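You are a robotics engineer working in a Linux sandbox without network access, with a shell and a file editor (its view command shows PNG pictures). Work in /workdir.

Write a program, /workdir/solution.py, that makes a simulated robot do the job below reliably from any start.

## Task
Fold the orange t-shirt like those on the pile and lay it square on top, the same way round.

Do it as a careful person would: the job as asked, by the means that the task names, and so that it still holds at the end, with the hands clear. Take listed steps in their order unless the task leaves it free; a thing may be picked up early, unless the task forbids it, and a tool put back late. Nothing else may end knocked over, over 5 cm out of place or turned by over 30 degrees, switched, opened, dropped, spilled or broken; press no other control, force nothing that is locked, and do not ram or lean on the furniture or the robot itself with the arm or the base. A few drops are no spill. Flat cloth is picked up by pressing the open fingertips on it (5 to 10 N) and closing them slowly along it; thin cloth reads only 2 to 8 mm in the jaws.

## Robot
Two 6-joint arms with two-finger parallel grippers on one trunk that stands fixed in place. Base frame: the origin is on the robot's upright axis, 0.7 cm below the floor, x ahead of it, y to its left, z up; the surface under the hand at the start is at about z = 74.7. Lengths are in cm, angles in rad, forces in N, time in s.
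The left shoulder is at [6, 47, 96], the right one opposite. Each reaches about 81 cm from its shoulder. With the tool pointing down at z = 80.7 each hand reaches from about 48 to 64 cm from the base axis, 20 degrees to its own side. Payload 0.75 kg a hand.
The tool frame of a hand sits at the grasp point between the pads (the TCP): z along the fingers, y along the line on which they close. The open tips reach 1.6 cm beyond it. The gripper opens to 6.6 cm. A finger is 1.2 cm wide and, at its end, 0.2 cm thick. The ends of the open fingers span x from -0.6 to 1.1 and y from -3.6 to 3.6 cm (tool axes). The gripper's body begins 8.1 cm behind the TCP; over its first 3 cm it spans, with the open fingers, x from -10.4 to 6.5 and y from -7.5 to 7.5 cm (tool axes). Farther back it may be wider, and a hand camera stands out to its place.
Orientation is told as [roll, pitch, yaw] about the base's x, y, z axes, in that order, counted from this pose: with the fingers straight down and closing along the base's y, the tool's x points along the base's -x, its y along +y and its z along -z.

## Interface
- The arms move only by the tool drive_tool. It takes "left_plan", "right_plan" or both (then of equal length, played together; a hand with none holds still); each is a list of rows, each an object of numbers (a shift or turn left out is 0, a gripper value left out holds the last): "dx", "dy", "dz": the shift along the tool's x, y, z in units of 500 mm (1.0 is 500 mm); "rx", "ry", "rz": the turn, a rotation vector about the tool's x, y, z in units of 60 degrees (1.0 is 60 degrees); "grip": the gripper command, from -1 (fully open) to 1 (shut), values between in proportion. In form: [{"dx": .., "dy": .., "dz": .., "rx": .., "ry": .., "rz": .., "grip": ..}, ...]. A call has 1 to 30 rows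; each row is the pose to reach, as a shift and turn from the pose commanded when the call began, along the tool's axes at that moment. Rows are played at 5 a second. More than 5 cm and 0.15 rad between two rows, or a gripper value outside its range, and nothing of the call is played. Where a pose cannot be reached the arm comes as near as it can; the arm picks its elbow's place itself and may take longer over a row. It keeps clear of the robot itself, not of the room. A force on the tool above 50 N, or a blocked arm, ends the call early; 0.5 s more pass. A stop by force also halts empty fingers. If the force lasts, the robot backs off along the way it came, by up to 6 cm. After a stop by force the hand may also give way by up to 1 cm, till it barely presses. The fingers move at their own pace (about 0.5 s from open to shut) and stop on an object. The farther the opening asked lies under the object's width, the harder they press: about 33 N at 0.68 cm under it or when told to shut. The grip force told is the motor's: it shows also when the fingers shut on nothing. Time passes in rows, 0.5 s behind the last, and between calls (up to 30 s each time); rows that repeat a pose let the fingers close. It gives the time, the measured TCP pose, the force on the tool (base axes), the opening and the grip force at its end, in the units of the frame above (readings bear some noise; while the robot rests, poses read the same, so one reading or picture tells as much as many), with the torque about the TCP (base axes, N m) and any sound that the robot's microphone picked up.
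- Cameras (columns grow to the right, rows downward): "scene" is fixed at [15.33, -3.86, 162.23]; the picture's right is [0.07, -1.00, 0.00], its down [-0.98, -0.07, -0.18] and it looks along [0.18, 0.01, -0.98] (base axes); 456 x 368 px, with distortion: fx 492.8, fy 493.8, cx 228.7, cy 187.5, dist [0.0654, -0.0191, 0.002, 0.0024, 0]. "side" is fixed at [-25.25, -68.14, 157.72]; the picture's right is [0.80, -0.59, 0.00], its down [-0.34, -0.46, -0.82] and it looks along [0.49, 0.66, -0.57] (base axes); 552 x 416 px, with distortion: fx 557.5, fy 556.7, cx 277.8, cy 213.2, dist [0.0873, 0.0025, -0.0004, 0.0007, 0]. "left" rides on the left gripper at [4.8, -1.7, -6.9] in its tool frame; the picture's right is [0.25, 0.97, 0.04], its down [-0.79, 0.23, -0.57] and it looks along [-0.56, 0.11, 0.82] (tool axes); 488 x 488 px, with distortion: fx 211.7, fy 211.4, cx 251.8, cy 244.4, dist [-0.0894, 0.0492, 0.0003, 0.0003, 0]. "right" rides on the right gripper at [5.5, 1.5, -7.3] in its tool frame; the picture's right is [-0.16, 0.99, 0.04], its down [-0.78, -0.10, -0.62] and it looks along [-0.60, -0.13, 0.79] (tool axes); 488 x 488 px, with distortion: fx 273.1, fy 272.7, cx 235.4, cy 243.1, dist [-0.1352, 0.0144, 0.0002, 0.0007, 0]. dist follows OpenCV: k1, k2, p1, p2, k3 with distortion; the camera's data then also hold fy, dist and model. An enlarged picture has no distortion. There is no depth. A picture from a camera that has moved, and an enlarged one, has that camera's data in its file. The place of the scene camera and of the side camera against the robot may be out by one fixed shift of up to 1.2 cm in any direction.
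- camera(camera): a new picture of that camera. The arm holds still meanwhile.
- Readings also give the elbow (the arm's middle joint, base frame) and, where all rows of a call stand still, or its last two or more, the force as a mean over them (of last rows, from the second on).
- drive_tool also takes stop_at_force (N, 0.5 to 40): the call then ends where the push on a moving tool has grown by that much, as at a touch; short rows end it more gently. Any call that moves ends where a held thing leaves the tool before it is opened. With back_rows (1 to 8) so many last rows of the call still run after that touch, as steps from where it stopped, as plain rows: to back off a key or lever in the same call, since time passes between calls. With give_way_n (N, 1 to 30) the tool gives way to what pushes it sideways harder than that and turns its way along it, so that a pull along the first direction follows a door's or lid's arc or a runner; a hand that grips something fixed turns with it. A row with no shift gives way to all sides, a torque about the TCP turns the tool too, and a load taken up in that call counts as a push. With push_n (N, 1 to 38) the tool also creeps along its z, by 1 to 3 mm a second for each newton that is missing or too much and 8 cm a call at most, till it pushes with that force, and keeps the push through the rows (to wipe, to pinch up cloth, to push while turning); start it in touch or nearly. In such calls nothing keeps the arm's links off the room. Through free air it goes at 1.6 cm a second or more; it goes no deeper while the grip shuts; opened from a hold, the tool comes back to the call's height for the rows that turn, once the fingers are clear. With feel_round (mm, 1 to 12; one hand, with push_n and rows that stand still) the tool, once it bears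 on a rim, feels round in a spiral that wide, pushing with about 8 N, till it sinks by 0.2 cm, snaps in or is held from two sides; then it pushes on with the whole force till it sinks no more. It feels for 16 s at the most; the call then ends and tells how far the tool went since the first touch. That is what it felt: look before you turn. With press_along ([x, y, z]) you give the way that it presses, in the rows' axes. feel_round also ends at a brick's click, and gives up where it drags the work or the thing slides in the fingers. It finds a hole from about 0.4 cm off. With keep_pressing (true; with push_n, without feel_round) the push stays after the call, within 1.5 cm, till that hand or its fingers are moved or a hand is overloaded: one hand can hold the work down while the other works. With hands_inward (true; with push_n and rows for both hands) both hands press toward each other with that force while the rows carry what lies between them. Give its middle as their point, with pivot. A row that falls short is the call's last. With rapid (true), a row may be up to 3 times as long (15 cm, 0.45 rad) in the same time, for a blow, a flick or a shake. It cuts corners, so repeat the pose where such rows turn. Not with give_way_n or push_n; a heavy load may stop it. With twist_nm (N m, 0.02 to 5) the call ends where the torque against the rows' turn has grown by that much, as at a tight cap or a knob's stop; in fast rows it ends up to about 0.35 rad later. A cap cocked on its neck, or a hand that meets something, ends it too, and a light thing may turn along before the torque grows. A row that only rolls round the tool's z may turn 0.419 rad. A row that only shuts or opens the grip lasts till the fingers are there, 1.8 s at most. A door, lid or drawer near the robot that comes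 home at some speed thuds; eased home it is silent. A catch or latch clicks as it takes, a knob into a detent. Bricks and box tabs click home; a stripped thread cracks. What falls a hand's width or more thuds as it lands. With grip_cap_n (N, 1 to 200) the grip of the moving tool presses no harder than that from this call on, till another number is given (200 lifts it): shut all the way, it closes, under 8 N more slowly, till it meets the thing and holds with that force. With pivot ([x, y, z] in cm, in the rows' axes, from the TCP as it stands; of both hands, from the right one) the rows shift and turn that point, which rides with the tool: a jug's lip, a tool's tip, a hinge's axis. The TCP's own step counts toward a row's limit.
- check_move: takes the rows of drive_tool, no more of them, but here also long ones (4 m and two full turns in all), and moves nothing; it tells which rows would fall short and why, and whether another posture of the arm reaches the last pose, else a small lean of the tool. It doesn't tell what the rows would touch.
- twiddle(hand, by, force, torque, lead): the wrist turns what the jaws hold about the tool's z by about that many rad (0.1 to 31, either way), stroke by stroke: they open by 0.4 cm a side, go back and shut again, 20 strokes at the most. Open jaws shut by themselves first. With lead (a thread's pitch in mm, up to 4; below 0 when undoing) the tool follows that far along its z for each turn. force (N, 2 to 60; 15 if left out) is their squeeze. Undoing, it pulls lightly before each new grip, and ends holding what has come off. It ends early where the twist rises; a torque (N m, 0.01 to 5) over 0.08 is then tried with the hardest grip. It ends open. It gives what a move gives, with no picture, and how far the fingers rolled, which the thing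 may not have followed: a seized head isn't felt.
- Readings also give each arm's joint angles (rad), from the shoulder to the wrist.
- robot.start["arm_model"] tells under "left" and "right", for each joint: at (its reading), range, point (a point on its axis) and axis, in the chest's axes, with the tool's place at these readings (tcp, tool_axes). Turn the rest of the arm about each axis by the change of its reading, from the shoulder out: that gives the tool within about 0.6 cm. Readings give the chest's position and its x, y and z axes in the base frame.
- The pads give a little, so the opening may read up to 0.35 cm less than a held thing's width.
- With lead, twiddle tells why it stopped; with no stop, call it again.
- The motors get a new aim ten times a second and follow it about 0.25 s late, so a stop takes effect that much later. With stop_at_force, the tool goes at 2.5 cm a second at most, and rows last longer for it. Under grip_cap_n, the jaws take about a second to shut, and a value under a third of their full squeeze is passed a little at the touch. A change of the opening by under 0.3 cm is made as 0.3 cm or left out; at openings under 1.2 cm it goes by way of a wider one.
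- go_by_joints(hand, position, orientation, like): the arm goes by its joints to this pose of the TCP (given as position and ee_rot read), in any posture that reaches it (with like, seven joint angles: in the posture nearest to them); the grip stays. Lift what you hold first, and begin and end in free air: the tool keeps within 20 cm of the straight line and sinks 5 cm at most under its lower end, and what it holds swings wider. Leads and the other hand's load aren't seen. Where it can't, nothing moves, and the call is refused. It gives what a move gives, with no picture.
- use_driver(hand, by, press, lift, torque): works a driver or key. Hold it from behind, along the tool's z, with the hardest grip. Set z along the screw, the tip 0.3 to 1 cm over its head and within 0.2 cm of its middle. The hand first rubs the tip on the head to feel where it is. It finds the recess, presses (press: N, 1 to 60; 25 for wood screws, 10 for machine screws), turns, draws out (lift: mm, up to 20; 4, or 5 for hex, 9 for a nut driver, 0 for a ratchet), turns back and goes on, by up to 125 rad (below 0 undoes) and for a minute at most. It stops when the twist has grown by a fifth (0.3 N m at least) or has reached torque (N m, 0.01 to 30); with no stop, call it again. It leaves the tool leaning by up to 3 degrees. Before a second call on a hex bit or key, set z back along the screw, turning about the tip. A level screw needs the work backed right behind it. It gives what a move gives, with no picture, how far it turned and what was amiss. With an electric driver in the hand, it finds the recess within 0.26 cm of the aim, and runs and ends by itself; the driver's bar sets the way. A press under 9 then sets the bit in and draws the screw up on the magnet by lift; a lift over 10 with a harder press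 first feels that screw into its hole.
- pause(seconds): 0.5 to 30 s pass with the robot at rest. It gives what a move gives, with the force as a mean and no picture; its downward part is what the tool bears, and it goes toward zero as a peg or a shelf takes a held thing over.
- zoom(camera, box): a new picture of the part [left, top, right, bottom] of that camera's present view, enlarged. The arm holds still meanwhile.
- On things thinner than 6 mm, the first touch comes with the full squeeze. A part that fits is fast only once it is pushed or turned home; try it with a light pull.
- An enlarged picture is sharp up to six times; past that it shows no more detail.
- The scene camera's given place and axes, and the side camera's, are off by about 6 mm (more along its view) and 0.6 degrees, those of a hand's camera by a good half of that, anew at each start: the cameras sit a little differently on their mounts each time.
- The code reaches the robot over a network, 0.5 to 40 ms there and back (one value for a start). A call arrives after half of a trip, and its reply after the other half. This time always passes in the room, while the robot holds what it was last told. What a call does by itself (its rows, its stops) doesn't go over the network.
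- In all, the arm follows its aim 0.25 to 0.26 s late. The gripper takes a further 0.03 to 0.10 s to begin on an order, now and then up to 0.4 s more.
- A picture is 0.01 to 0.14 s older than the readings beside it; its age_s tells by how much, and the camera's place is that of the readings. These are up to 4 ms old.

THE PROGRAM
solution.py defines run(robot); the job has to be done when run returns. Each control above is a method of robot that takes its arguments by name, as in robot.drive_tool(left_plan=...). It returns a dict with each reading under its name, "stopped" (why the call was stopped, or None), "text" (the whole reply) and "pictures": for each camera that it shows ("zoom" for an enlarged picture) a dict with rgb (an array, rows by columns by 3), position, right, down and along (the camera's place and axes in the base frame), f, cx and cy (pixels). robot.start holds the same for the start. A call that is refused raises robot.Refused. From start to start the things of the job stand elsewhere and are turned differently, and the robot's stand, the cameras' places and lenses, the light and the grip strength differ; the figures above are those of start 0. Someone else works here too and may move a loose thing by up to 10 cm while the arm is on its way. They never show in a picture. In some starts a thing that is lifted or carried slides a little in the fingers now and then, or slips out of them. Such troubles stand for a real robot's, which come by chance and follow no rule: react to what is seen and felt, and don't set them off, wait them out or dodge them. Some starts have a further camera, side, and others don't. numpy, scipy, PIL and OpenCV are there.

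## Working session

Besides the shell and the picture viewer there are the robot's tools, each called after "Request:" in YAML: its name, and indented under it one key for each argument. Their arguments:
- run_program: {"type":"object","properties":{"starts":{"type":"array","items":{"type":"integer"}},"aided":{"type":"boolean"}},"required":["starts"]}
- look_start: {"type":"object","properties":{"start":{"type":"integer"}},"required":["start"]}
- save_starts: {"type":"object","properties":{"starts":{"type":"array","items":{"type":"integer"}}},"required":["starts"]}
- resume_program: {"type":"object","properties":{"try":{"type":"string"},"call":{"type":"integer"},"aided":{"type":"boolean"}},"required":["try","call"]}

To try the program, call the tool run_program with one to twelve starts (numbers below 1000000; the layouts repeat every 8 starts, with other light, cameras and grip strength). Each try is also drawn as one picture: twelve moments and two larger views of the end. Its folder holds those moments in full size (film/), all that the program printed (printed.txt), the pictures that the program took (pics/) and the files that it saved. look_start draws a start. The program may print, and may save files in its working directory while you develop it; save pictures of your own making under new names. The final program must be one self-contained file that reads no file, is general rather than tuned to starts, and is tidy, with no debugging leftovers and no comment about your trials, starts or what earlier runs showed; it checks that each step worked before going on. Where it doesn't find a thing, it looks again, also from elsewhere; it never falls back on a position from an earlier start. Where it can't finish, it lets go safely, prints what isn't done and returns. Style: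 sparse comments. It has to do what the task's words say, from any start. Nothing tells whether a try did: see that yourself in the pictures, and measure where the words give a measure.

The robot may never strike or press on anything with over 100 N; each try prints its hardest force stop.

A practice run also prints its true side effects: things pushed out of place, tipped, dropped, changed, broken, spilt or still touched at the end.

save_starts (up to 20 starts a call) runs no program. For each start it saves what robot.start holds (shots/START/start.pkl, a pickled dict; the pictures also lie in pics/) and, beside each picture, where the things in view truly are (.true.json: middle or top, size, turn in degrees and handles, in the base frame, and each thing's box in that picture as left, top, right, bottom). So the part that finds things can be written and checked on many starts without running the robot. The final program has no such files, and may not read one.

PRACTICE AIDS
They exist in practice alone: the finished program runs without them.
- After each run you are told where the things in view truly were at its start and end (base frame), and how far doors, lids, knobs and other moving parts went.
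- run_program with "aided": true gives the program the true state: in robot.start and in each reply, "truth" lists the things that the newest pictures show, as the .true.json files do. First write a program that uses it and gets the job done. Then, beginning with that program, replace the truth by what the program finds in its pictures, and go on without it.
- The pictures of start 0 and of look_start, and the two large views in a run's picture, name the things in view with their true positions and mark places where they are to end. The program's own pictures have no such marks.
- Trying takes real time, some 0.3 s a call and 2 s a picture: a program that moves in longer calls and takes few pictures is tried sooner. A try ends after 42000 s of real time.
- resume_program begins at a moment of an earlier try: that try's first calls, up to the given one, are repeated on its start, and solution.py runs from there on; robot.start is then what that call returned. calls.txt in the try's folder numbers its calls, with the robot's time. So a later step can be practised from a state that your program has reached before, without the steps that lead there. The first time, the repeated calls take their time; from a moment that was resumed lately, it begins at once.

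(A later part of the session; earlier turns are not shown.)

View /workdir/m.png

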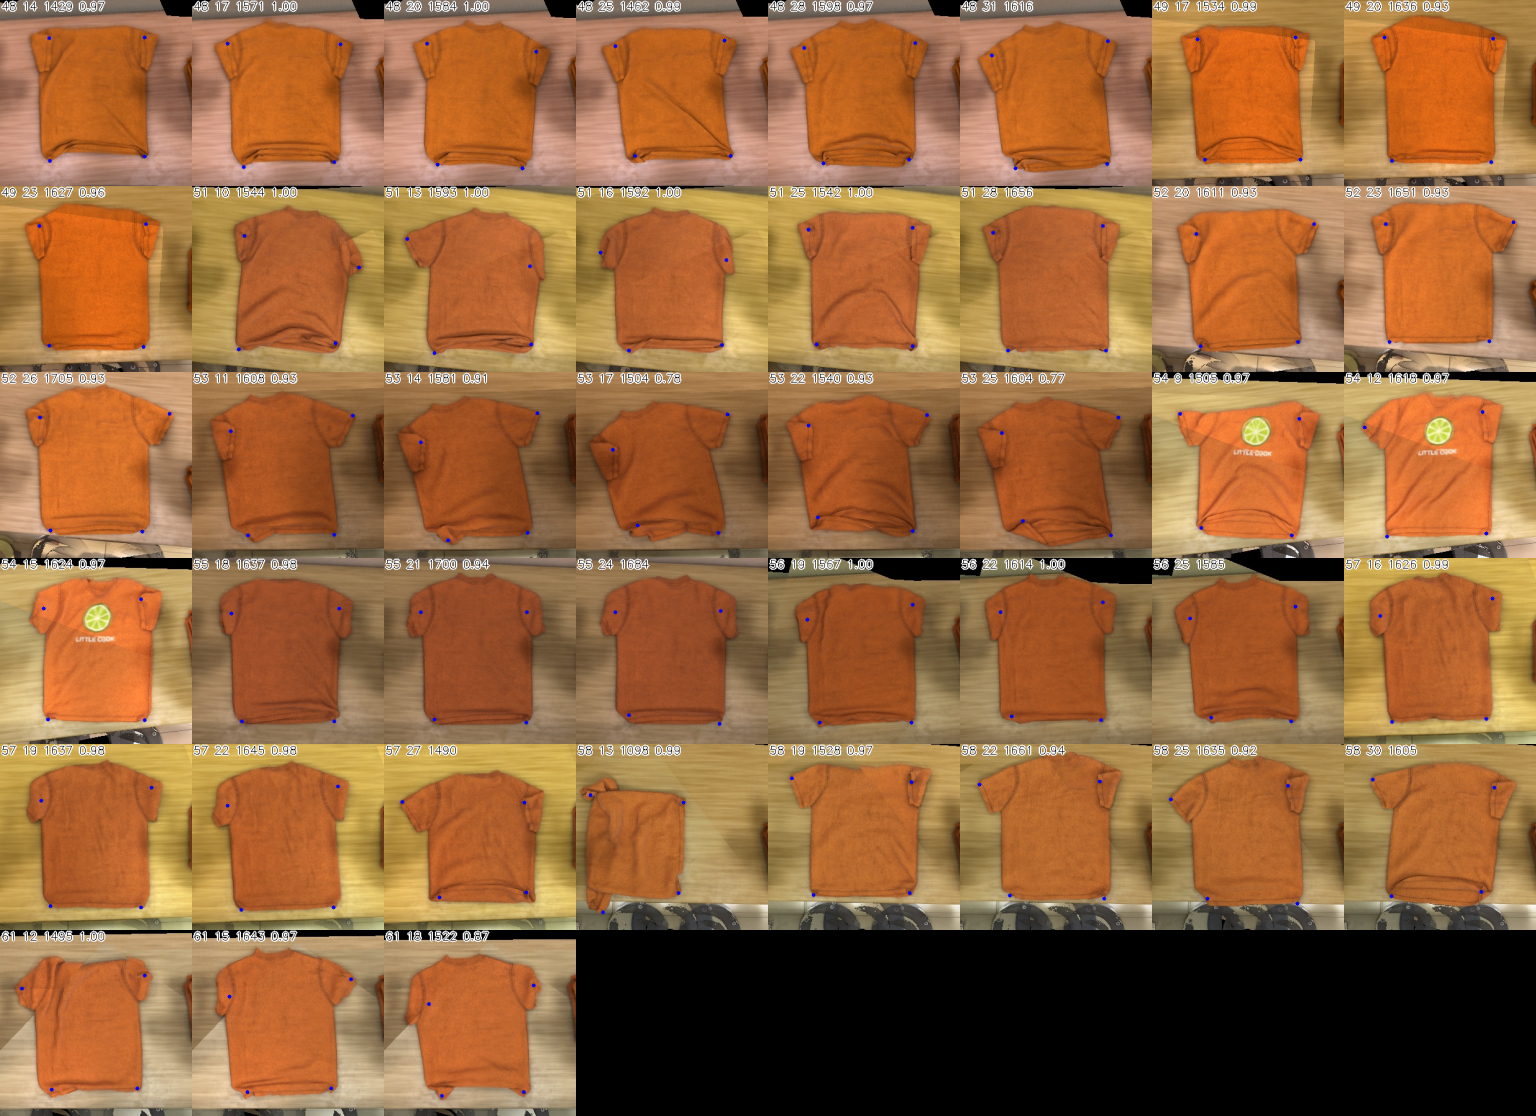

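```bash
cd /workdir/dev; wc -l *.py | tail -40; cat motion.py
```

```text
    17 after.py
     2 ed.py
    36 exp5.py
    34 exp6.py
    34 exp7.py
    26 exp8.py
     9 exp9.py
    87 fold.py
    25 ik.py
   210 job.py
     9 known.py
    18 m2.py
    95 main.py
    83 mock.py
    18 mont.py
   204 motion.py
    26 off.py
    19 pairs.py
    10 raw.py
   186 scene.py
    15 shim.py
   100 shirt.py
     6 snaps.py
   156 stack.py
    14 t_body.py
    37 t_full.py
    11 t_lag.py
    16 t_lay.py
    15 t_mock.py
    23 t_mock7.py
     8 t_pile.py
    18 t_pile2.py
    15 t_side.py
   132 unfold.py
    24 util.py
     1 var.py
   217 vision.py
  1956 total
import time, pickle  #D
from itertools import permutations

import cv2
import numpy as np
from scipy import ndimage
from scipy.optimize import least_squares
from scipy.spatial.transform import Rotation as Rot

DOWN = np.diag([-1., 1., -1.])
UP = np.array([0., 0., 1.])
OPEN, SHUT = -1., 1.
HAND_LENGTH, ARM_REACH, TIP, JAWS = 20., 59.3, 1.6, 6.6
BODY = np.array([[x, y, z] for x in (-10.4, 6.5) for y in (-7.5, 7.5) for z in (-8.1, -11.1)])
FLANKS = np.array([[6.5, 0, -8.1], [-10.4, 0, -8.1], [0, 7.5, -8.1], [0, -7.5, -8.1]])
ROBOT_FRONT = 18.4
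LOG = open('log.txt', 'w'); TRACK = []; T0 = time.time()  #D
def log(*a): print(*a, file=LOG, flush=True)  #D
np.set_printoptions(precision=2, suppress=True, linewidth=200)  #D


def unit(v):
    v = np.asarray(v, float)
    return v / max(np.linalg.norm(v), 1e-9)


def distance(a, b):
    return np.linalg.norm(np.subtract(a, b), axis=-1)


def heading(v):
    return np.arctan2(v[1], v[0])


def wrap(a, period=2 * np.pi):
    return (a + period / 2) % period - period / 2


def turn(vector):
    return Rot.from_rotvec(vector).as_matrix()


def at(xy, z):
    return np.array([xy[0], xy[1], z], float)


def upright(yaw, tilt=0):
    """The fingers down, closing across the heading yaw, and tilted towards that heading."""
    return turn(yaw * UP) @ turn([0, -tilt, 0]) @ DOWN


def opening(gap):
    return 1 - 2 * gap / JAWS


def between(a, b, step, angle):
    """Evenly spaced rows that lead from row a to row b."""
    spins = {h: Rot.from_matrix(b[h][1] @ a[h][1].T).as_rotvec() for h in a}
    count = int(np.ceil(max(max(1, distance(a[h][0], b[h][0]) / step, np.linalg.norm(spins[h]) / angle) for h in a)))
    return [{h: (a[h][0] + t * (b[h][0] - a[h][0]), turn(t * spins[h]) @ a[h][1], a[h][2] + t * (b[h][2] - a[h][2])) for h in a}
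            for t in np.arange(1, count + 1) / count]


class Hand:
    def __init__(self, name, start):
        self.name = name
        self.side = 1 if name == 'left' else -1
        self.shoulder = np.array(start['chest position']) + start['arm_model'][name]['point'][1]
        self.grip = OPEN
        self.read(start)
        self.pos, self.rot = self.seen_pos, self.seen_rot
        self.adrift = True

    def read(self, reply):
        self.seen_pos = np.array(reply[self.name + '_position'], float)
        self.seen_rot = Rot.from_euler('xyz', reply[self.name + '_ee_rot']).as_matrix() @ DOWN
        self.gap = reply[self.name + '_finger_gap']
        self.force = np.array(reply[self.name + '_contact_force'], float)

    @property
    def yaw(self):
        return heading(self.rot[:, 1]) - np.pi / 2

    @property
    def lag(self):
        return self.pos - self.seen_pos

    @property
    def fingertips(self):
        return self.seen_pos + TIP * self.seen_rot[:, 2]

    def order(self, pos, rot, grip):
        shift = self.rot.T @ (pos - self.pos) / 50
        spin = Rot.from_matrix(self.rot.T @ rot).as_rotvec() / (np.pi / 3)
        return dict(zip(('dx', 'dy', 'dz', 'rx', 'ry', 'rz', 'grip'), map(float, [*shift, *spin, np.clip(grip, OPEN, SHUT)])))

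    def outward(self, pos):
        return heading(np.asarray(pos)[:2] - self.shoulder[:2])

    def stretch(self, pos, rot):
        """Distance of the wrist from the shoulder; more where the shoulder or the wrist would bend too far."""
        wrist = pos - HAND_LENGTH * rot[..., 2] - self.shoulder
        length, flat = np.linalg.norm(wrist, axis=-1), np.linalg.norm(wrist[..., :2], axis=-1)
        rise, elbow = np.arcsin(wrist[..., 2] / length), np.arccos(np.minimum(length / 60, 1))
        lean = np.sum(wrist[..., :2] * rot[..., :2, 2], axis=-1) / flat
        bend = np.arccos(np.clip(lean * np.cos(rise - elbow) + rot[..., 2, 2] * np.sin(rise - elbow), -1, 1))
        return np.maximum(length, ARM_REACH + 10 * np.maximum(.13 - rise - elbow, bend - 2.12))

    def reaching(self, pos, rot, slack=0, beyond=0):
        """rot, leaned away from the shoulder as far as is needed to reach pos."""
        if self.stretch(pos - beyond * rot[:, 2], rot) <= ARM_REACH + slack:
            return rot
        a = self.outward(pos)
        options = Rot.from_rotvec(np.outer(np.arange(0, 2, .02), [np.sin(a), -np.cos(a), 0])).as_matrix() @ rot
        return options[np.argmin(np.maximum(self.stretch(pos - beyond * options[..., 2], options), ARM_REACH))]

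    def touching(self, spot, rot):
        """The pose that brings the fingertips to spot."""
        rot = self.reaching(spot, rot, beyond=TIP)
        return spot - TIP * rot[:, 2], rot

    def first_to_reach(self, spots, rots):
        """The first orientation in which the fingertips get to these spots, with the hand clear of the robot's front."""
        def fits(pos, rot):
            return self.stretch(pos, rot) <= ARM_REACH - .5 and pos[0] + (FLANKS @ rot[0]).min() > ROBOT_FRONT
        return next((rot for rot in rots if all(fits(spot - TIP * rot[:, 2], rot) for spot in spots)), None)

    def pinching(self, spots, closing):
        """Orientation that sets both fingertips on the table there, closing along that heading as nearly as reach allows."""
        out = self.outward(spots[0])
        off = wrap(closing + np.pi / 2 - out, np.pi)
        return self.first_to_reach(spots, (upright(out + share * off, way * tilt) for share in (1, .8, .6, .4, .2, 0, -.4, -.8)
                                           for tilt in np.arange(0, .4 if share > .5 else .66, .03) for way in (1, -1)))

    def spare(self, xy):
        """How far xy lies inside the ring on the table where this hand can pinch."""
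        return np.minimum(70 - distance(xy, self.shoulder[:2]), np.asarray(xy)[..., 0] - 24.5)


class Rig:
    def __init__(self, robot):
        self.robot = robot
        self.hands = self.left, self.right = Hand('left', robot.start), Hand('right', robot.start)
        self.last = robot.start
        self.floor = -np.inf

    def note(self, reply):
        self.last = reply
        for hand in self.hands:
            hand.read(reply)

    def clear_of_table(self, pos, rot, grip):
        half = JAWS * (1 - grip) / 4 + .3
        tips = np.array([[0, half, TIP], [0, -half, TIP]])
        lowest = pos[2] + min((tips @ rot[2]).min(), (BODY @ rot[2]).min() - 1.5)
        return pos + max(0, self.floor - lowest) * UP, rot, grip

    def play(self, rows, **options):
        """Drive through rows that give (pos, rot, grip) for each hand; False if the robot stopped on the way."""
        for first in range(0, len(rows), 30):
            part = rows[first:first + 30]
            plans = {hand.name + '_plan': [hand.order(*row[hand]) for row in part] for hand in part[0]}
            t = time.time()  #D
            self.note(self.robot.drive_tool(**plans, **options))
            stopped = self.last['stopped'] or 'out of reach' in self.last['text']
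            for hand, end in part[-1].items():
                hand.pos, hand.rot, hand.grip = end
                if stopped:
                    hand.pos, hand.rot, hand.adrift = hand.seen_pos, hand.seen_rot, True
                log('  %s t%.1f (%.0fs) cmd %s err %s F %s gap %.2f %s' % (hand.name[0], self.last['clock'], time.time() - t, hand.pos.round(1), -hand.lag.round(1), hand.force, hand.gap, options or ''))  #D
            TRACK.extend((h.name, [r[h] for r in part], self.last.get(h.name + '_joint angles'), h.seen_pos, h.seen_rot, h.force, dict(options), stopped) for h in part[0])  #D
            extra = [l for l in self.last['text'].split('\n') if l and not l.startswith(('left_', 'right_', 'clock', 'chest', 'left joints', 'right joints')) and 'stops so far' not in l]  #D
            if extra or self.last['stopped']: log('  !', self.last['stopped'], extra)  #D
            if stopped:
                return False
        return True

    def move(self, routes, step=4.4, rest=0, **options):
        """routes: for each hand a list of (pos, rot[, grip]), None for as before; legs of both hands run in step."""
        rows = [{hand: (hand.pos, hand.rot, hand.grip) for hand in routes}]
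        pace = 2.2 if options.get('rapid') else 1
        for leg in zip(*routes.values()):
            goals = {}
            for hand, goal in zip(routes, leg):
                pos, rot, grip = (old if new is None else np.asarray(new, float) for old, new in zip(rows[-1][hand], (*goal, None)))
                goals[hand] = pos, hand.reaching(pos, rot), grip
            for row in between(rows[-1], goals, step, .135 * pace):
                row = {h: self.clear_of_table(pos, h.reaching(pos, rot, .3), grip) for h, (pos, rot, grip) in row.items()}
                rows += between(rows[-1], row, 4.9 * pace, .148 * pace)
        return self.play(rows[1:] + rows[-1:] * rest, **options)

    def steer(self, goals, rounds=2, **options):
        """Bring hands to (pos, rot), making up for the give of the joints."""
        for _ in range(rounds):
            self.move({h: [(pos + h.lag, rot)] for h, (pos, rot) in goals.items()}, **options)
            if all(distance(h.seen_pos, pos) < .4 for h, (pos, _) in goals.items()):
                break

    def settle(self, hand):
        """Make the commanded pose known again after a stop or a push."""
        if hand.adrift:
            angles = Rot.from_matrix(hand.rot @ DOWN.T).as_euler('xyz')
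            self.note(self.robot.go_by_joints(hand=hand.name, position=hand.pos.tolist(), orientation=angles.tolist()))
            hand.adrift = False
```

```bash
cd /workdir/dev; cat vision.py scene.py
```

```text
SCALE = 5
X_MAX, X_MIN, Y_MAX, Y_MIN = 88, 12, 64, -72
GRID = np.stack(np.meshgrid(X_MAX - np.arange((X_MAX - X_MIN) * SCALE) / SCALE,
                            Y_MAX - np.arange((Y_MAX - Y_MIN) * SCALE) / SCALE, indexing='ij'), -1).astype('f4')


def to_world(pixels):
    return np.array([X_MAX, Y_MAX]) - np.asarray(pixels, float)[..., ::-1] / SCALE


def to_pixels(xy):
    return ((np.array([X_MAX, Y_MAX]) - np.asarray(xy, float)) * SCALE)[..., ::-1]


def sample(image, xy):
    p = to_pixels(xy)
    return ndimage.map_coordinates(image, [np.atleast_1d(p[..., 1]), np.atleast_1d(p[..., 0])], order=1, mode='nearest')


def disc(radius):
    size = 2 * int(round(radius * SCALE)) + 1
    return cv2.getStructuringElement(cv2.MORPH_ELLIPSE, (size, size))


def morph(mask, operation, radius):
    return cv2.morphologyEx(mask.astype('u1'), operation, disc(radius)) > 0


def blur(image, cm):
    return cv2.GaussianBlur(image.astype('f4'), (0, 0), cm * SCALE)


def polygon(points):
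    image = np.zeros(GRID.shape[:2], 'u1')
    cv2.fillPoly(image, [np.round(to_pixels(points) * 16).astype('i4')], 1, shift=4)
    return image > 0


def blobs(mask, least):
    labels, count = ndimage.label(mask)
    sizes = np.bincount(labels.ravel(), minlength=count + 1)
    return [labels == i for i in np.argsort(-sizes) if i and sizes[i] >= least * SCALE ** 2]


def area(mask):
    return mask.sum() / SCALE ** 2


def outline(mask):
    contour = max(cv2.findContours(mask.astype('u1'), cv2.RETR_EXTERNAL, cv2.CHAIN_APPROX_NONE)[0], key=len)
    return to_world(contour[:, 0])


class View:
    """Enlarged pictures from one camera place, with the correction of that place."""

    def __init__(self, tiles, tool=None):
        self.tiles, self.tool = tiles, tool
        self.origin = np.array(tiles[0]['position'], float)
        self.pivot = self.origin if tool is None else tool[0]
        self.spread = np.repeat([.012, .9] if tool is None else [.07, .4], 3)
        self.error = np.zeros(6)

    def place(self, error=None):
        error = self.error if error is None else error
        spin = turn(error[:3])
        return self.pivot + spin @ (self.origin - self.pivot) + error[3:], spin

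    def ground(self, rays, z, error=None):
        centre, spin = self.place(error)
        rays = rays @ spin.T
        return centre[:2] + rays[:, :2] * (z - centre[2]) / rays[:, 2:]

    def rays(self, xy, z, error=None):
        centre, spin = self.place(error)
        return (np.column_stack([xy, np.full(len(xy), z)]) - centre) @ spin

    def flat(self, z):
        """The picture laid onto the level z, and where it shows that level."""
        rays = self.rays(GRID.reshape(-1, 2), z).astype('f4')
        free = np.ones(len(rays), bool)
        if self.tool is not None:
            pos, rot = self.tool
            fingers = np.cross(rot[:, 1], pos + rot @ [1.5, 0, TIP + .2] - self.origin)
            free = rays @ fingers * (rot[:, 0] @ fingers) > 0
        total, weight = np.zeros((*GRID.shape[:2], 3), 'f4'), np.zeros(GRID.shape[:2], 'f4')
        for tile in self.tiles:
            depth = np.maximum(rays @ np.float32(tile['along']), 1e-3)
            u = (rays @ np.float32(tile['right']) / depth * tile['f'] + tile['cx']).reshape(weight.shape).astype('f4')
            v = (rays @ np.float32(tile['down']) / depth * tile['f'] + tile['cy']).reshape(weight.shape).astype('f4')
            rows, columns = tile['rgb'].shape[:2]
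            inside = np.clip(np.minimum(np.minimum(u, columns - 1 - u), np.minimum(v, rows - 1 - v)) - 1, 0, 30)
            rgb = cv2.remap(cv2.GaussianBlur(tile['rgb'], (0, 0), .6), u, v, cv2.INTER_LINEAR).astype('f4')
            inside *= free.reshape(weight.shape) & (rgb.max(2) > 2)
            shared = (inside > 0) & (weight > 0)
            if shared.sum() > 200:
                rgb *= total[shared].sum(0) / (rgb[shared] * weight[shared, None]).sum(0)
            total += rgb * inside[..., None]
            weight += inside
        return total / np.maximum(weight, 1e-6)[..., None], weight > 0

    def find_grain(self, z):
        rgb, seen = self.flat(z)
        seen = seen & (rgb.max(2) > 40)
        red = chroma(rgb)[..., 0]
        bare = morph(seen & (abs(red - np.median(red[seen])) < .17), cv2.MORPH_ERODE, .8)

        def mean(image, cm):
            return blur(image * bare, cm) / (blur(bare, cm) + 1e-4)
        grey = np.log(rgb.mean(2) + 4)
        grain = (mean(grey, .16) - mean(grey, .8)) * bare
        self.grain, self.bare, self.rgb = grain / np.sqrt(mean(grain ** 2, 2.4) + 1e-5), bare, rgb

    def classify(self, z, table):
        """Which parts of the level z show cloth, the print's green, or bare table."""
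        self.rgb, seen = self.flat(z)
        self.seen = seen = morph(seen, cv2.MORPH_ERODE, .4)
        tint, light = chroma(self.rgb), self.rgb.max(2)
        sample = seen & table & (light > 40)
        if area(sample) < 50:
            self.cloth = self.green = self.print = self.clear = sample & False
            return
        wood = sample & (tint[..., 0] < np.percentile(tint[sample, 0], 25) + .12)
        self.green = seen & (tint[..., 0] < min(np.median(tint[wood, 0]) - .17, .02)) & (tint[..., 1] > .2) & (light > 40)
        tint -= np.median(tint[wood], 0)
        red = sample & (tint[..., 0] > .25)
        orange = np.median(tint[red], 0) if area(red) > 30 else np.array([.4, .4])
        weights = orange * [1, .25]
        share = tint @ (weights / (weights @ orange))
        cloth = morph(seen & (share > .55) & (tint[..., 0] > .12), cv2.MORPH_OPEN, .2)
        self.green = morph(morph(self.green, cv2.MORPH_CLOSE, .6), cv2.MORPH_OPEN, .4) & morph(cloth, cv2.MORPH_DILATE, 5)
        self.cloth = ndimage.binary_fill_holes(morph(cloth | self.green, cv2.MORPH_CLOSE, .3))
        self.print = morph(self.cloth & ~cloth, cv2.MORPH_OPEN, 1)
        self.clear = seen & ~self.cloth & (abs(share) < .55) & (light > .35 * np.median(light[wood]))

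    def features(self):
        image = np.clip(128 + 45 * self.grain, 0, 255).astype('u1')
        points, looks = cv2.SIFT_create(contrastThreshold=.02, edgeThreshold=30).detectAndCompute(image, self.bare.astype('u1'))
        return to_world(np.reshape([p.pt for p in points], (-1, 2)) - .25), looks


def match_features(a, b):
    """Rough pairs of table points, found however far the views are off."""
    (spots_a, looks_a), (spots_b, looks_b) = a, b
    if min(len(spots_a), len(spots_b)) < 10:
        return np.zeros((0, 2, 2))
    pairs = np.reshape([(spots_a[m.queryIdx], spots_b[m.trainIdx]) for m, n in cv2.BFMatcher().knnMatch(looks_a, looks_b, k=2)
                        if m.distance < .85 * n.distance], (-1, 2, 2))
    pairs = pairs[np.linalg.norm(pairs[:, 0] - pairs[:, 1], axis=1) < 16]
    if len(pairs) < 12:
        return pairs[:0]
    good = cv2.findHomography(pairs[:, 0], pairs[:, 1], cv2.RANSAC, .45)[1]
    return pairs[good[:, 0] > 0] if good is not None and good.sum() >= 12 else pairs[:0]


def match_patches(a, b, reach):
    """Exact pairs of table points in two views that agree to within reach."""
    h, w, r = 12, 20, int(reach * SCALE)
    shared = cv2.blur((a.bare & b.bare).astype('f4'), (2 * w + 1, 2 * h + 1))
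    pairs = []
    for row in range(h + r, shared.shape[0] - h - r, 16):
        for column in range(w + r, shared.shape[1] - w - r, 24):
            if shared[row, column] < .9:
                continue
            score = cv2.matchTemplate(b.grain[row - h - r:row + h + r + 1, column - w - r:column + w + r + 1],
                                      a.grain[row - h:row + h + 1, column - w:column + w + 1], cv2.TM_CCOEFF_NORMED)
            _, best, _, (u, v) = cv2.minMaxLoc(score)
            if best < .65 or not (0 < u < 2 * r and 0 < v < 2 * r):
                continue
            n = score[v - 1:v + 2, u - 1:u + 2]
            mixed = (n[2, 2] + n[0, 0] - n[0, 2] - n[2, 0]) / 4
            bend = np.array([[n[1, 0] + n[1, 2] - 2 * best, mixed], [mixed, n[0, 1] + n[2, 1] - 2 * best]])
            if np.linalg.det(bend) > 1e-5:
                fine = np.linalg.solve(bend, [(n[1, 0] - n[1, 2]) / 2, (n[0, 1] - n[2, 1]) / 2])
                pairs.append(to_world([[column, row], np.array([column + u - r, row + v - r]) + fine]))
    return np.reshape(pairs, (-1, 2, 2))


def adjust(free, links, z, z_spread, noise):
    """Correct the free views' places and the table's height so that paired points coincide."""
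    links = [(a, b, a.rays(pairs[:, 0], z), b.rays(pairs[:, 1], z)) for a, b, pairs in links if len(pairs) >= 3]
    if not links:
        return z

    def residuals(x):
        errors = {v: x[6 * i:6 * i + 6] for i, v in enumerate(free)}
        gaps = []
        for a, b, rays_a, rays_b in links:
            rays = b.rays(a.ground(rays_a, x[-1], errors.get(a)), x[-1], errors.get(b))
            gaps.append((rays * rays_b[:, 2:] / rays[:, 2:] - rays_b)[:, :2])
        gaps = np.concatenate(gaps) / [noise, 3 * noise]
        gaps /= np.sqrt(1 + soft * np.sum(gaps ** 2, axis=1, keepdims=True) ** power)
        return np.concatenate([gaps.ravel(), *[errors[v] / v.spread for v in free], [(x[-1] - z) / z_spread]])
    x = np.concatenate([*[v.error for v in free], [z]])
    for soft, power in ((1, .5), (.25, .9)):
        x = least_squares(residuals, x, x_scale='jac', max_nfev=20, ftol=1e-4).x
    for i, v in enumerate(free):
        v.error = x[6 * i:6 * i + 6]
    return x[-1]


def register(free, known, z, z_spread, rough=True):
    """Bring views into line with each other and with known ones; gives the table's height and the matched points."""
    couples = [(a, b) for i, a in enumerate(free) for b in known + free[:i]]
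    for view in free:
        view.find_grain(z)
    if rough:
        found = {view: view.features() for view in known + free}
        adjust(free, [(a, b, match_features(found[a], found[b])) for a, b in couples], z, z_spread, .2)
    for reach, noise in ((2.5, .1), (1.2, .05)):
        for view in free:
            view.find_grain(z)
        links = [(a, b, match_patches(a, b, reach)) for a, b in couples]
        z = adjust(free, links, z, z_spread, noise)
    for view in free:
        view.find_grain(z)
    return z, links
PRINT_OFFSET = 3.6


def chroma(rgb):
    logs = np.log(blur(rgb, .15) + 4)
    return logs[..., :2] - logs[..., 1:]


def frame(angle):
    return np.array([[np.cos(angle), np.sin(angle)], [-np.sin(angle), np.cos(angle)]])


def middle(mask):
    return GRID[mask].mean(0).astype(float)


def hull(points):
    return cv2.convexHull(np.float32(points))[:, 0].astype(float)


def depth_inside(corners, points):
    """How far points lie inside a convex polygon (negative: outside)."""
    edges = np.roll(corners, -1, 0) - corners
    normals = edges[:, ::-1] * [-1, 1] / np.linalg.norm(edges, axis=1, keepdims=True)
    normals *= np.sign(np.sum(normals * (corners.mean(0) - corners), axis=1, keepdims=True))
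    return (np.asarray(points) @ normals.T - np.sum(normals * corners, axis=1)).min(-1)


def find_table(views, spots):
    """Corners of the table: its grain is alike in all views only as far as its top goes."""
    agree, weight = np.zeros((2, *GRID.shape[:2]), 'f4')
    for i, a in enumerate(views):
        for b in views[:i]:
            agree += a.grain * b.grain
            weight += (a.grain ** 2 + b.grain ** 2) / 2 * (a.bare & b.bare)
    inner = polygon(hull(spots))
    slopes = np.concatenate([np.stack(np.gradient(v.grain), -1)[inner & v.bare] for v in views])
    axes = frame(wrap(heading(np.linalg.eigh(slopes.T @ slopes)[1][:, 1]), np.pi / 2))
    local, held = GRID @ axes.T, spots @ axes.T
    low, high = np.percentile(held, [8, 92], axis=0)
    steps = sum(np.linalg.norm(np.gradient(blur(np.log(v.rgb + 4), .3), axis=(0, 1)), axis=(0, 3)) * morph(v.rgb.max(2) > 0, cv2.MORPH_ERODE, 1.2)
                for v in views)
    limits = np.zeros((2, 2))
    for k in (0, 1):
        band = (local[..., 1 - k] > low[1 - k]) & (local[..., 1 - k] < high[1 - k])
        for j, (sign, begin) in enumerate(((-1, low[k]), (1, high[k]))):
            bins = np.floor(2 * sign * (local[..., k] - begin)).astype(int) + 8
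            use = band & (bins >= 0)
            a, w, step = (np.convolve(np.bincount(bins[use], v[use], 400), np.ones(3), 'same') for v in (agree, weight, steps))
            end = 8 + np.argmax(((a < .3 * w) | (w < 20))[8:])
            limits[j, k] = begin + sign * (end - 15.5 + np.argmax(step[end - 8:end + 8])) / 2
    return np.array([[limits[i, 0], limits[j, 1]] for i, j in ((0, 0), (1, 0), (1, 1), (0, 1))]) @ axes


class Block:
    """A stack of folded cloth as an upright box; angle is the heading of its collar end."""

    def __init__(self, centre, angle, length, width, height, guessed=False):
        self.centre, self.angle = np.array(centre, float), angle
        self.length, self.width, self.height = length, width, height
        self.axes, self.guessed = frame(angle), guessed

    def moved(self, pose, guessed=True):
        return Block(pose.origin, pose.angle, self.length, self.width, self.height, guessed)

    def corners(self, margin=0):
        half = np.array([self.length, self.width]) / 2 + margin
        return self.centre + np.array([[1, 1], [-1, 1], [-1, -1], [1, -1]]) * half @ self.axes

    def shadow(self, view, z, margin=0):
        """The part of the table that the block hides from a view."""
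        eye, corners = view.place()[0], self.corners(margin)
        return hull([*corners, *(eye[:2] + (corners - eye[:2]) * (eye[2] - z) / (eye[2] - z - self.height - margin))])


def rim(view, mask):
    """Points where mask borders on bare table in a view."""
    edge = morph(mask, cv2.MORPH_DILATE, .2) & ~mask
    return GRID[edge & view.clear][::2].astype(float)


def fit_block(views, z, guess, spread, reach=3.5):
    """The block whose outline suits all views best, and the share of the outline that lies on it."""
    start = np.array([*guess.centre, guess.angle, guess.length, guess.width, guess.height])
    x = start
    for reach, noise in ((reach, 1.), (2., .3)):
        rims = []
        for view in views:
            points = rim(view, view.cloth)
            points = points[depth_inside(Block(x[:2], *x[2:]).shadow(view, z), points) > -reach]
            rims.append(points[depth_inside(hull([*points, x[:2]]), points) < 3 * noise] if len(points) > 10 else points)

        def gaps(x):
            block = Block(x[:2], *x[2:])
            return np.concatenate([depth_inside(block.shadow(v, z), points) + .1 for v, points in zip(views, rims)])

        def residuals(x):
            g = gaps(x) / noise
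            return np.concatenate([.3 * g / (1 + g ** 2) ** .4, (x - start) / spread])
        x = least_squares(residuals, x, diff_step=1e-3, x_scale=[1, 1, .1, 1, 1, 1], max_nfev=25).x
    g = gaps(x)
    return Block(x[:2], *x[2:]), np.sum(abs(g) < .7) / (len(g) + 20)


def limes(view, z, height):
    """Middles and radii of the whole, round green prints that a view shows, taken to lie at height."""
    eye, found = view.place()[0], []
    shrink = (eye[2] - z - height) / (eye[2] - z)
    for blob in blobs(view.print, 35):
        centre, radius = cv2.minEnclosingCircle(np.float32(outline(blob)))
        if area(blob) > .72 * np.pi * radius ** 2 and view.cloth[morph(blob, cv2.MORPH_DILATE, .4)].all():
            found.append((eye[:2] + (middle(blob) - eye[:2]) * shrink, np.sqrt(area(blob) / np.pi) * shrink))
    return found


def find_block(views, z, like, near=None):
    """A folded shirt of about the size `like`, found by its print; None if no view shows one."""
    inside = np.any([v.cloth for v in views], 0) & ~np.any([v.clear for v in views], 0)
    spots, best = [], (None, .4)
    for lime, radius in (found for view in views for found in limes(view, z, like.height)):
        if any(distance(lime, s) < 3 for s in spots) or (near is not None and distance(lime, near) > 18):
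            continue
        spots.append(lime)

        def placed(angle):
            return Block(lime + PRINT_OFFSET * frame(angle)[0], angle, like.length, like.width, like.height)

        def cover(block):
            return 2 * inside[polygon(block.corners())].mean() - inside[polygon(block.corners(2))].mean()
        block = fit_block(views, z, max(map(placed, np.arange(0, 2 * np.pi, .1)), key=cover), [5, 5, .5, 2, 2, 1])[0]
        angle = block.angle + np.pi / 2 * np.round(wrap(heading(block.centre - lime) - block.angle) / (np.pi / 2))
        guess = Block(block.centre, wrap(angle), like.length, like.width, like.height)
        block, quality = fit_block(views, z, guess, [5, 5, .5, 1, 1, .5])
        if quality > best[1]:
            best = block, quality
    return best[0]


def follow_block(views, z, pile):
    """Where the pile stands with the shirt on it, given about where it should."""
    inside = np.any([v.cloth for v in views], 0) & ~np.any([v.clear for v in views], 0) & polygon(pile.corners(10))
    guesses = [Block(centre, pile.angle + spin, pile.length, pile.width, pile.height + 2.5)
               for centre in (pile.centre, middle(inside | polygon(pile.corners(-9)))) for spin in (0, -.4, .4)]
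    block, quality = max((fit_block(views, z, guess, [5, 5, .5, .5, .5, .7]) for guess in guesses), key=lambda fit: fit[1])
    log('follow', quality, block.length, block.width, block.height)  #D
    return pile.moved(Pose(*block.centre, block.angle), False) if quality > .3 else None


class Sight:
    """What one round of views shows of the shirt."""

    def __init__(self, views, z, table, pile=None):
        self.views = views
        free = [v.seen & ~polygon(pile.shadow(v, z, .8)) if pile else v.seen for v in views]
        cloth = np.any([v.cloth & f for v, f in zip(views, free)], 0) & ~np.any([v.clear for v in views], 0)
        cloth &= morph(table, cv2.MORPH_DILATE, 5)
        parts = [b for b in blobs(morph(morph(cloth, cv2.MORPH_OPEN, .3), cv2.MORPH_CLOSE, 1), 15) if area(b & table) > 15]
        self.mask = ndimage.binary_fill_holes(parts[0]) if parts else cloth & False
        self.face_up = max(area((v.green | v.print) & f & self.mask) for v, f in zip(views, free)) > 15
        self.area = area(self.mask)
        self.depth = blur(ndimage.distance_transform_edt(self.mask) - ndimage.distance_transform_edt(~self.mask), .3) / SCALE

    def inward(self, xy, radius=3):
        """Direction into the cloth at a point of its outline."""
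        return unit(middle((distance(GRID, xy) < radius) & self.mask) - xy)

    def tips(self):
        """Corners of the outline, the sharpest first."""
        points = outline(self.mask)
        filled = sample(cv2.filter2D(self.mask.astype('f4'), -1, disc(3) / disc(3).sum()), points)
        rank = np.argsort(np.argsort(filled))
        peaks = np.flatnonzero(rank == ndimage.minimum_filter1d(rank, 6 * SCALE, mode='wrap'))
        return points[peaks[np.argsort(rank[peaks])][:13]]

    def edge(self, start, way):
        """The last point of the cloth on a ray that starts inside it."""
        points = start + np.outer(np.arange(0, 40, .1), way)
        return points[np.argmax(sample(self.depth, points) < 0)]

    def sides_at(self, pose, places):
        """For each place along the shirt, how far the cloth goes across: to the near side and to the far side."""
        return np.array([[pose.local(self.edge(pose.world([a, 0]), s * pose.axes[1]))[1] for s in (1, -1)] for a in places])

    def ends_at(self, pose, places, start):
        """For each place across the shirt, how far the cloth goes along: to the collar's end and to the other."""
        return np.array([[pose.local(self.edge(pose.world([start, c]), s * pose.axes[0]))[0] for s in (1, -1)] for c in places])
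```

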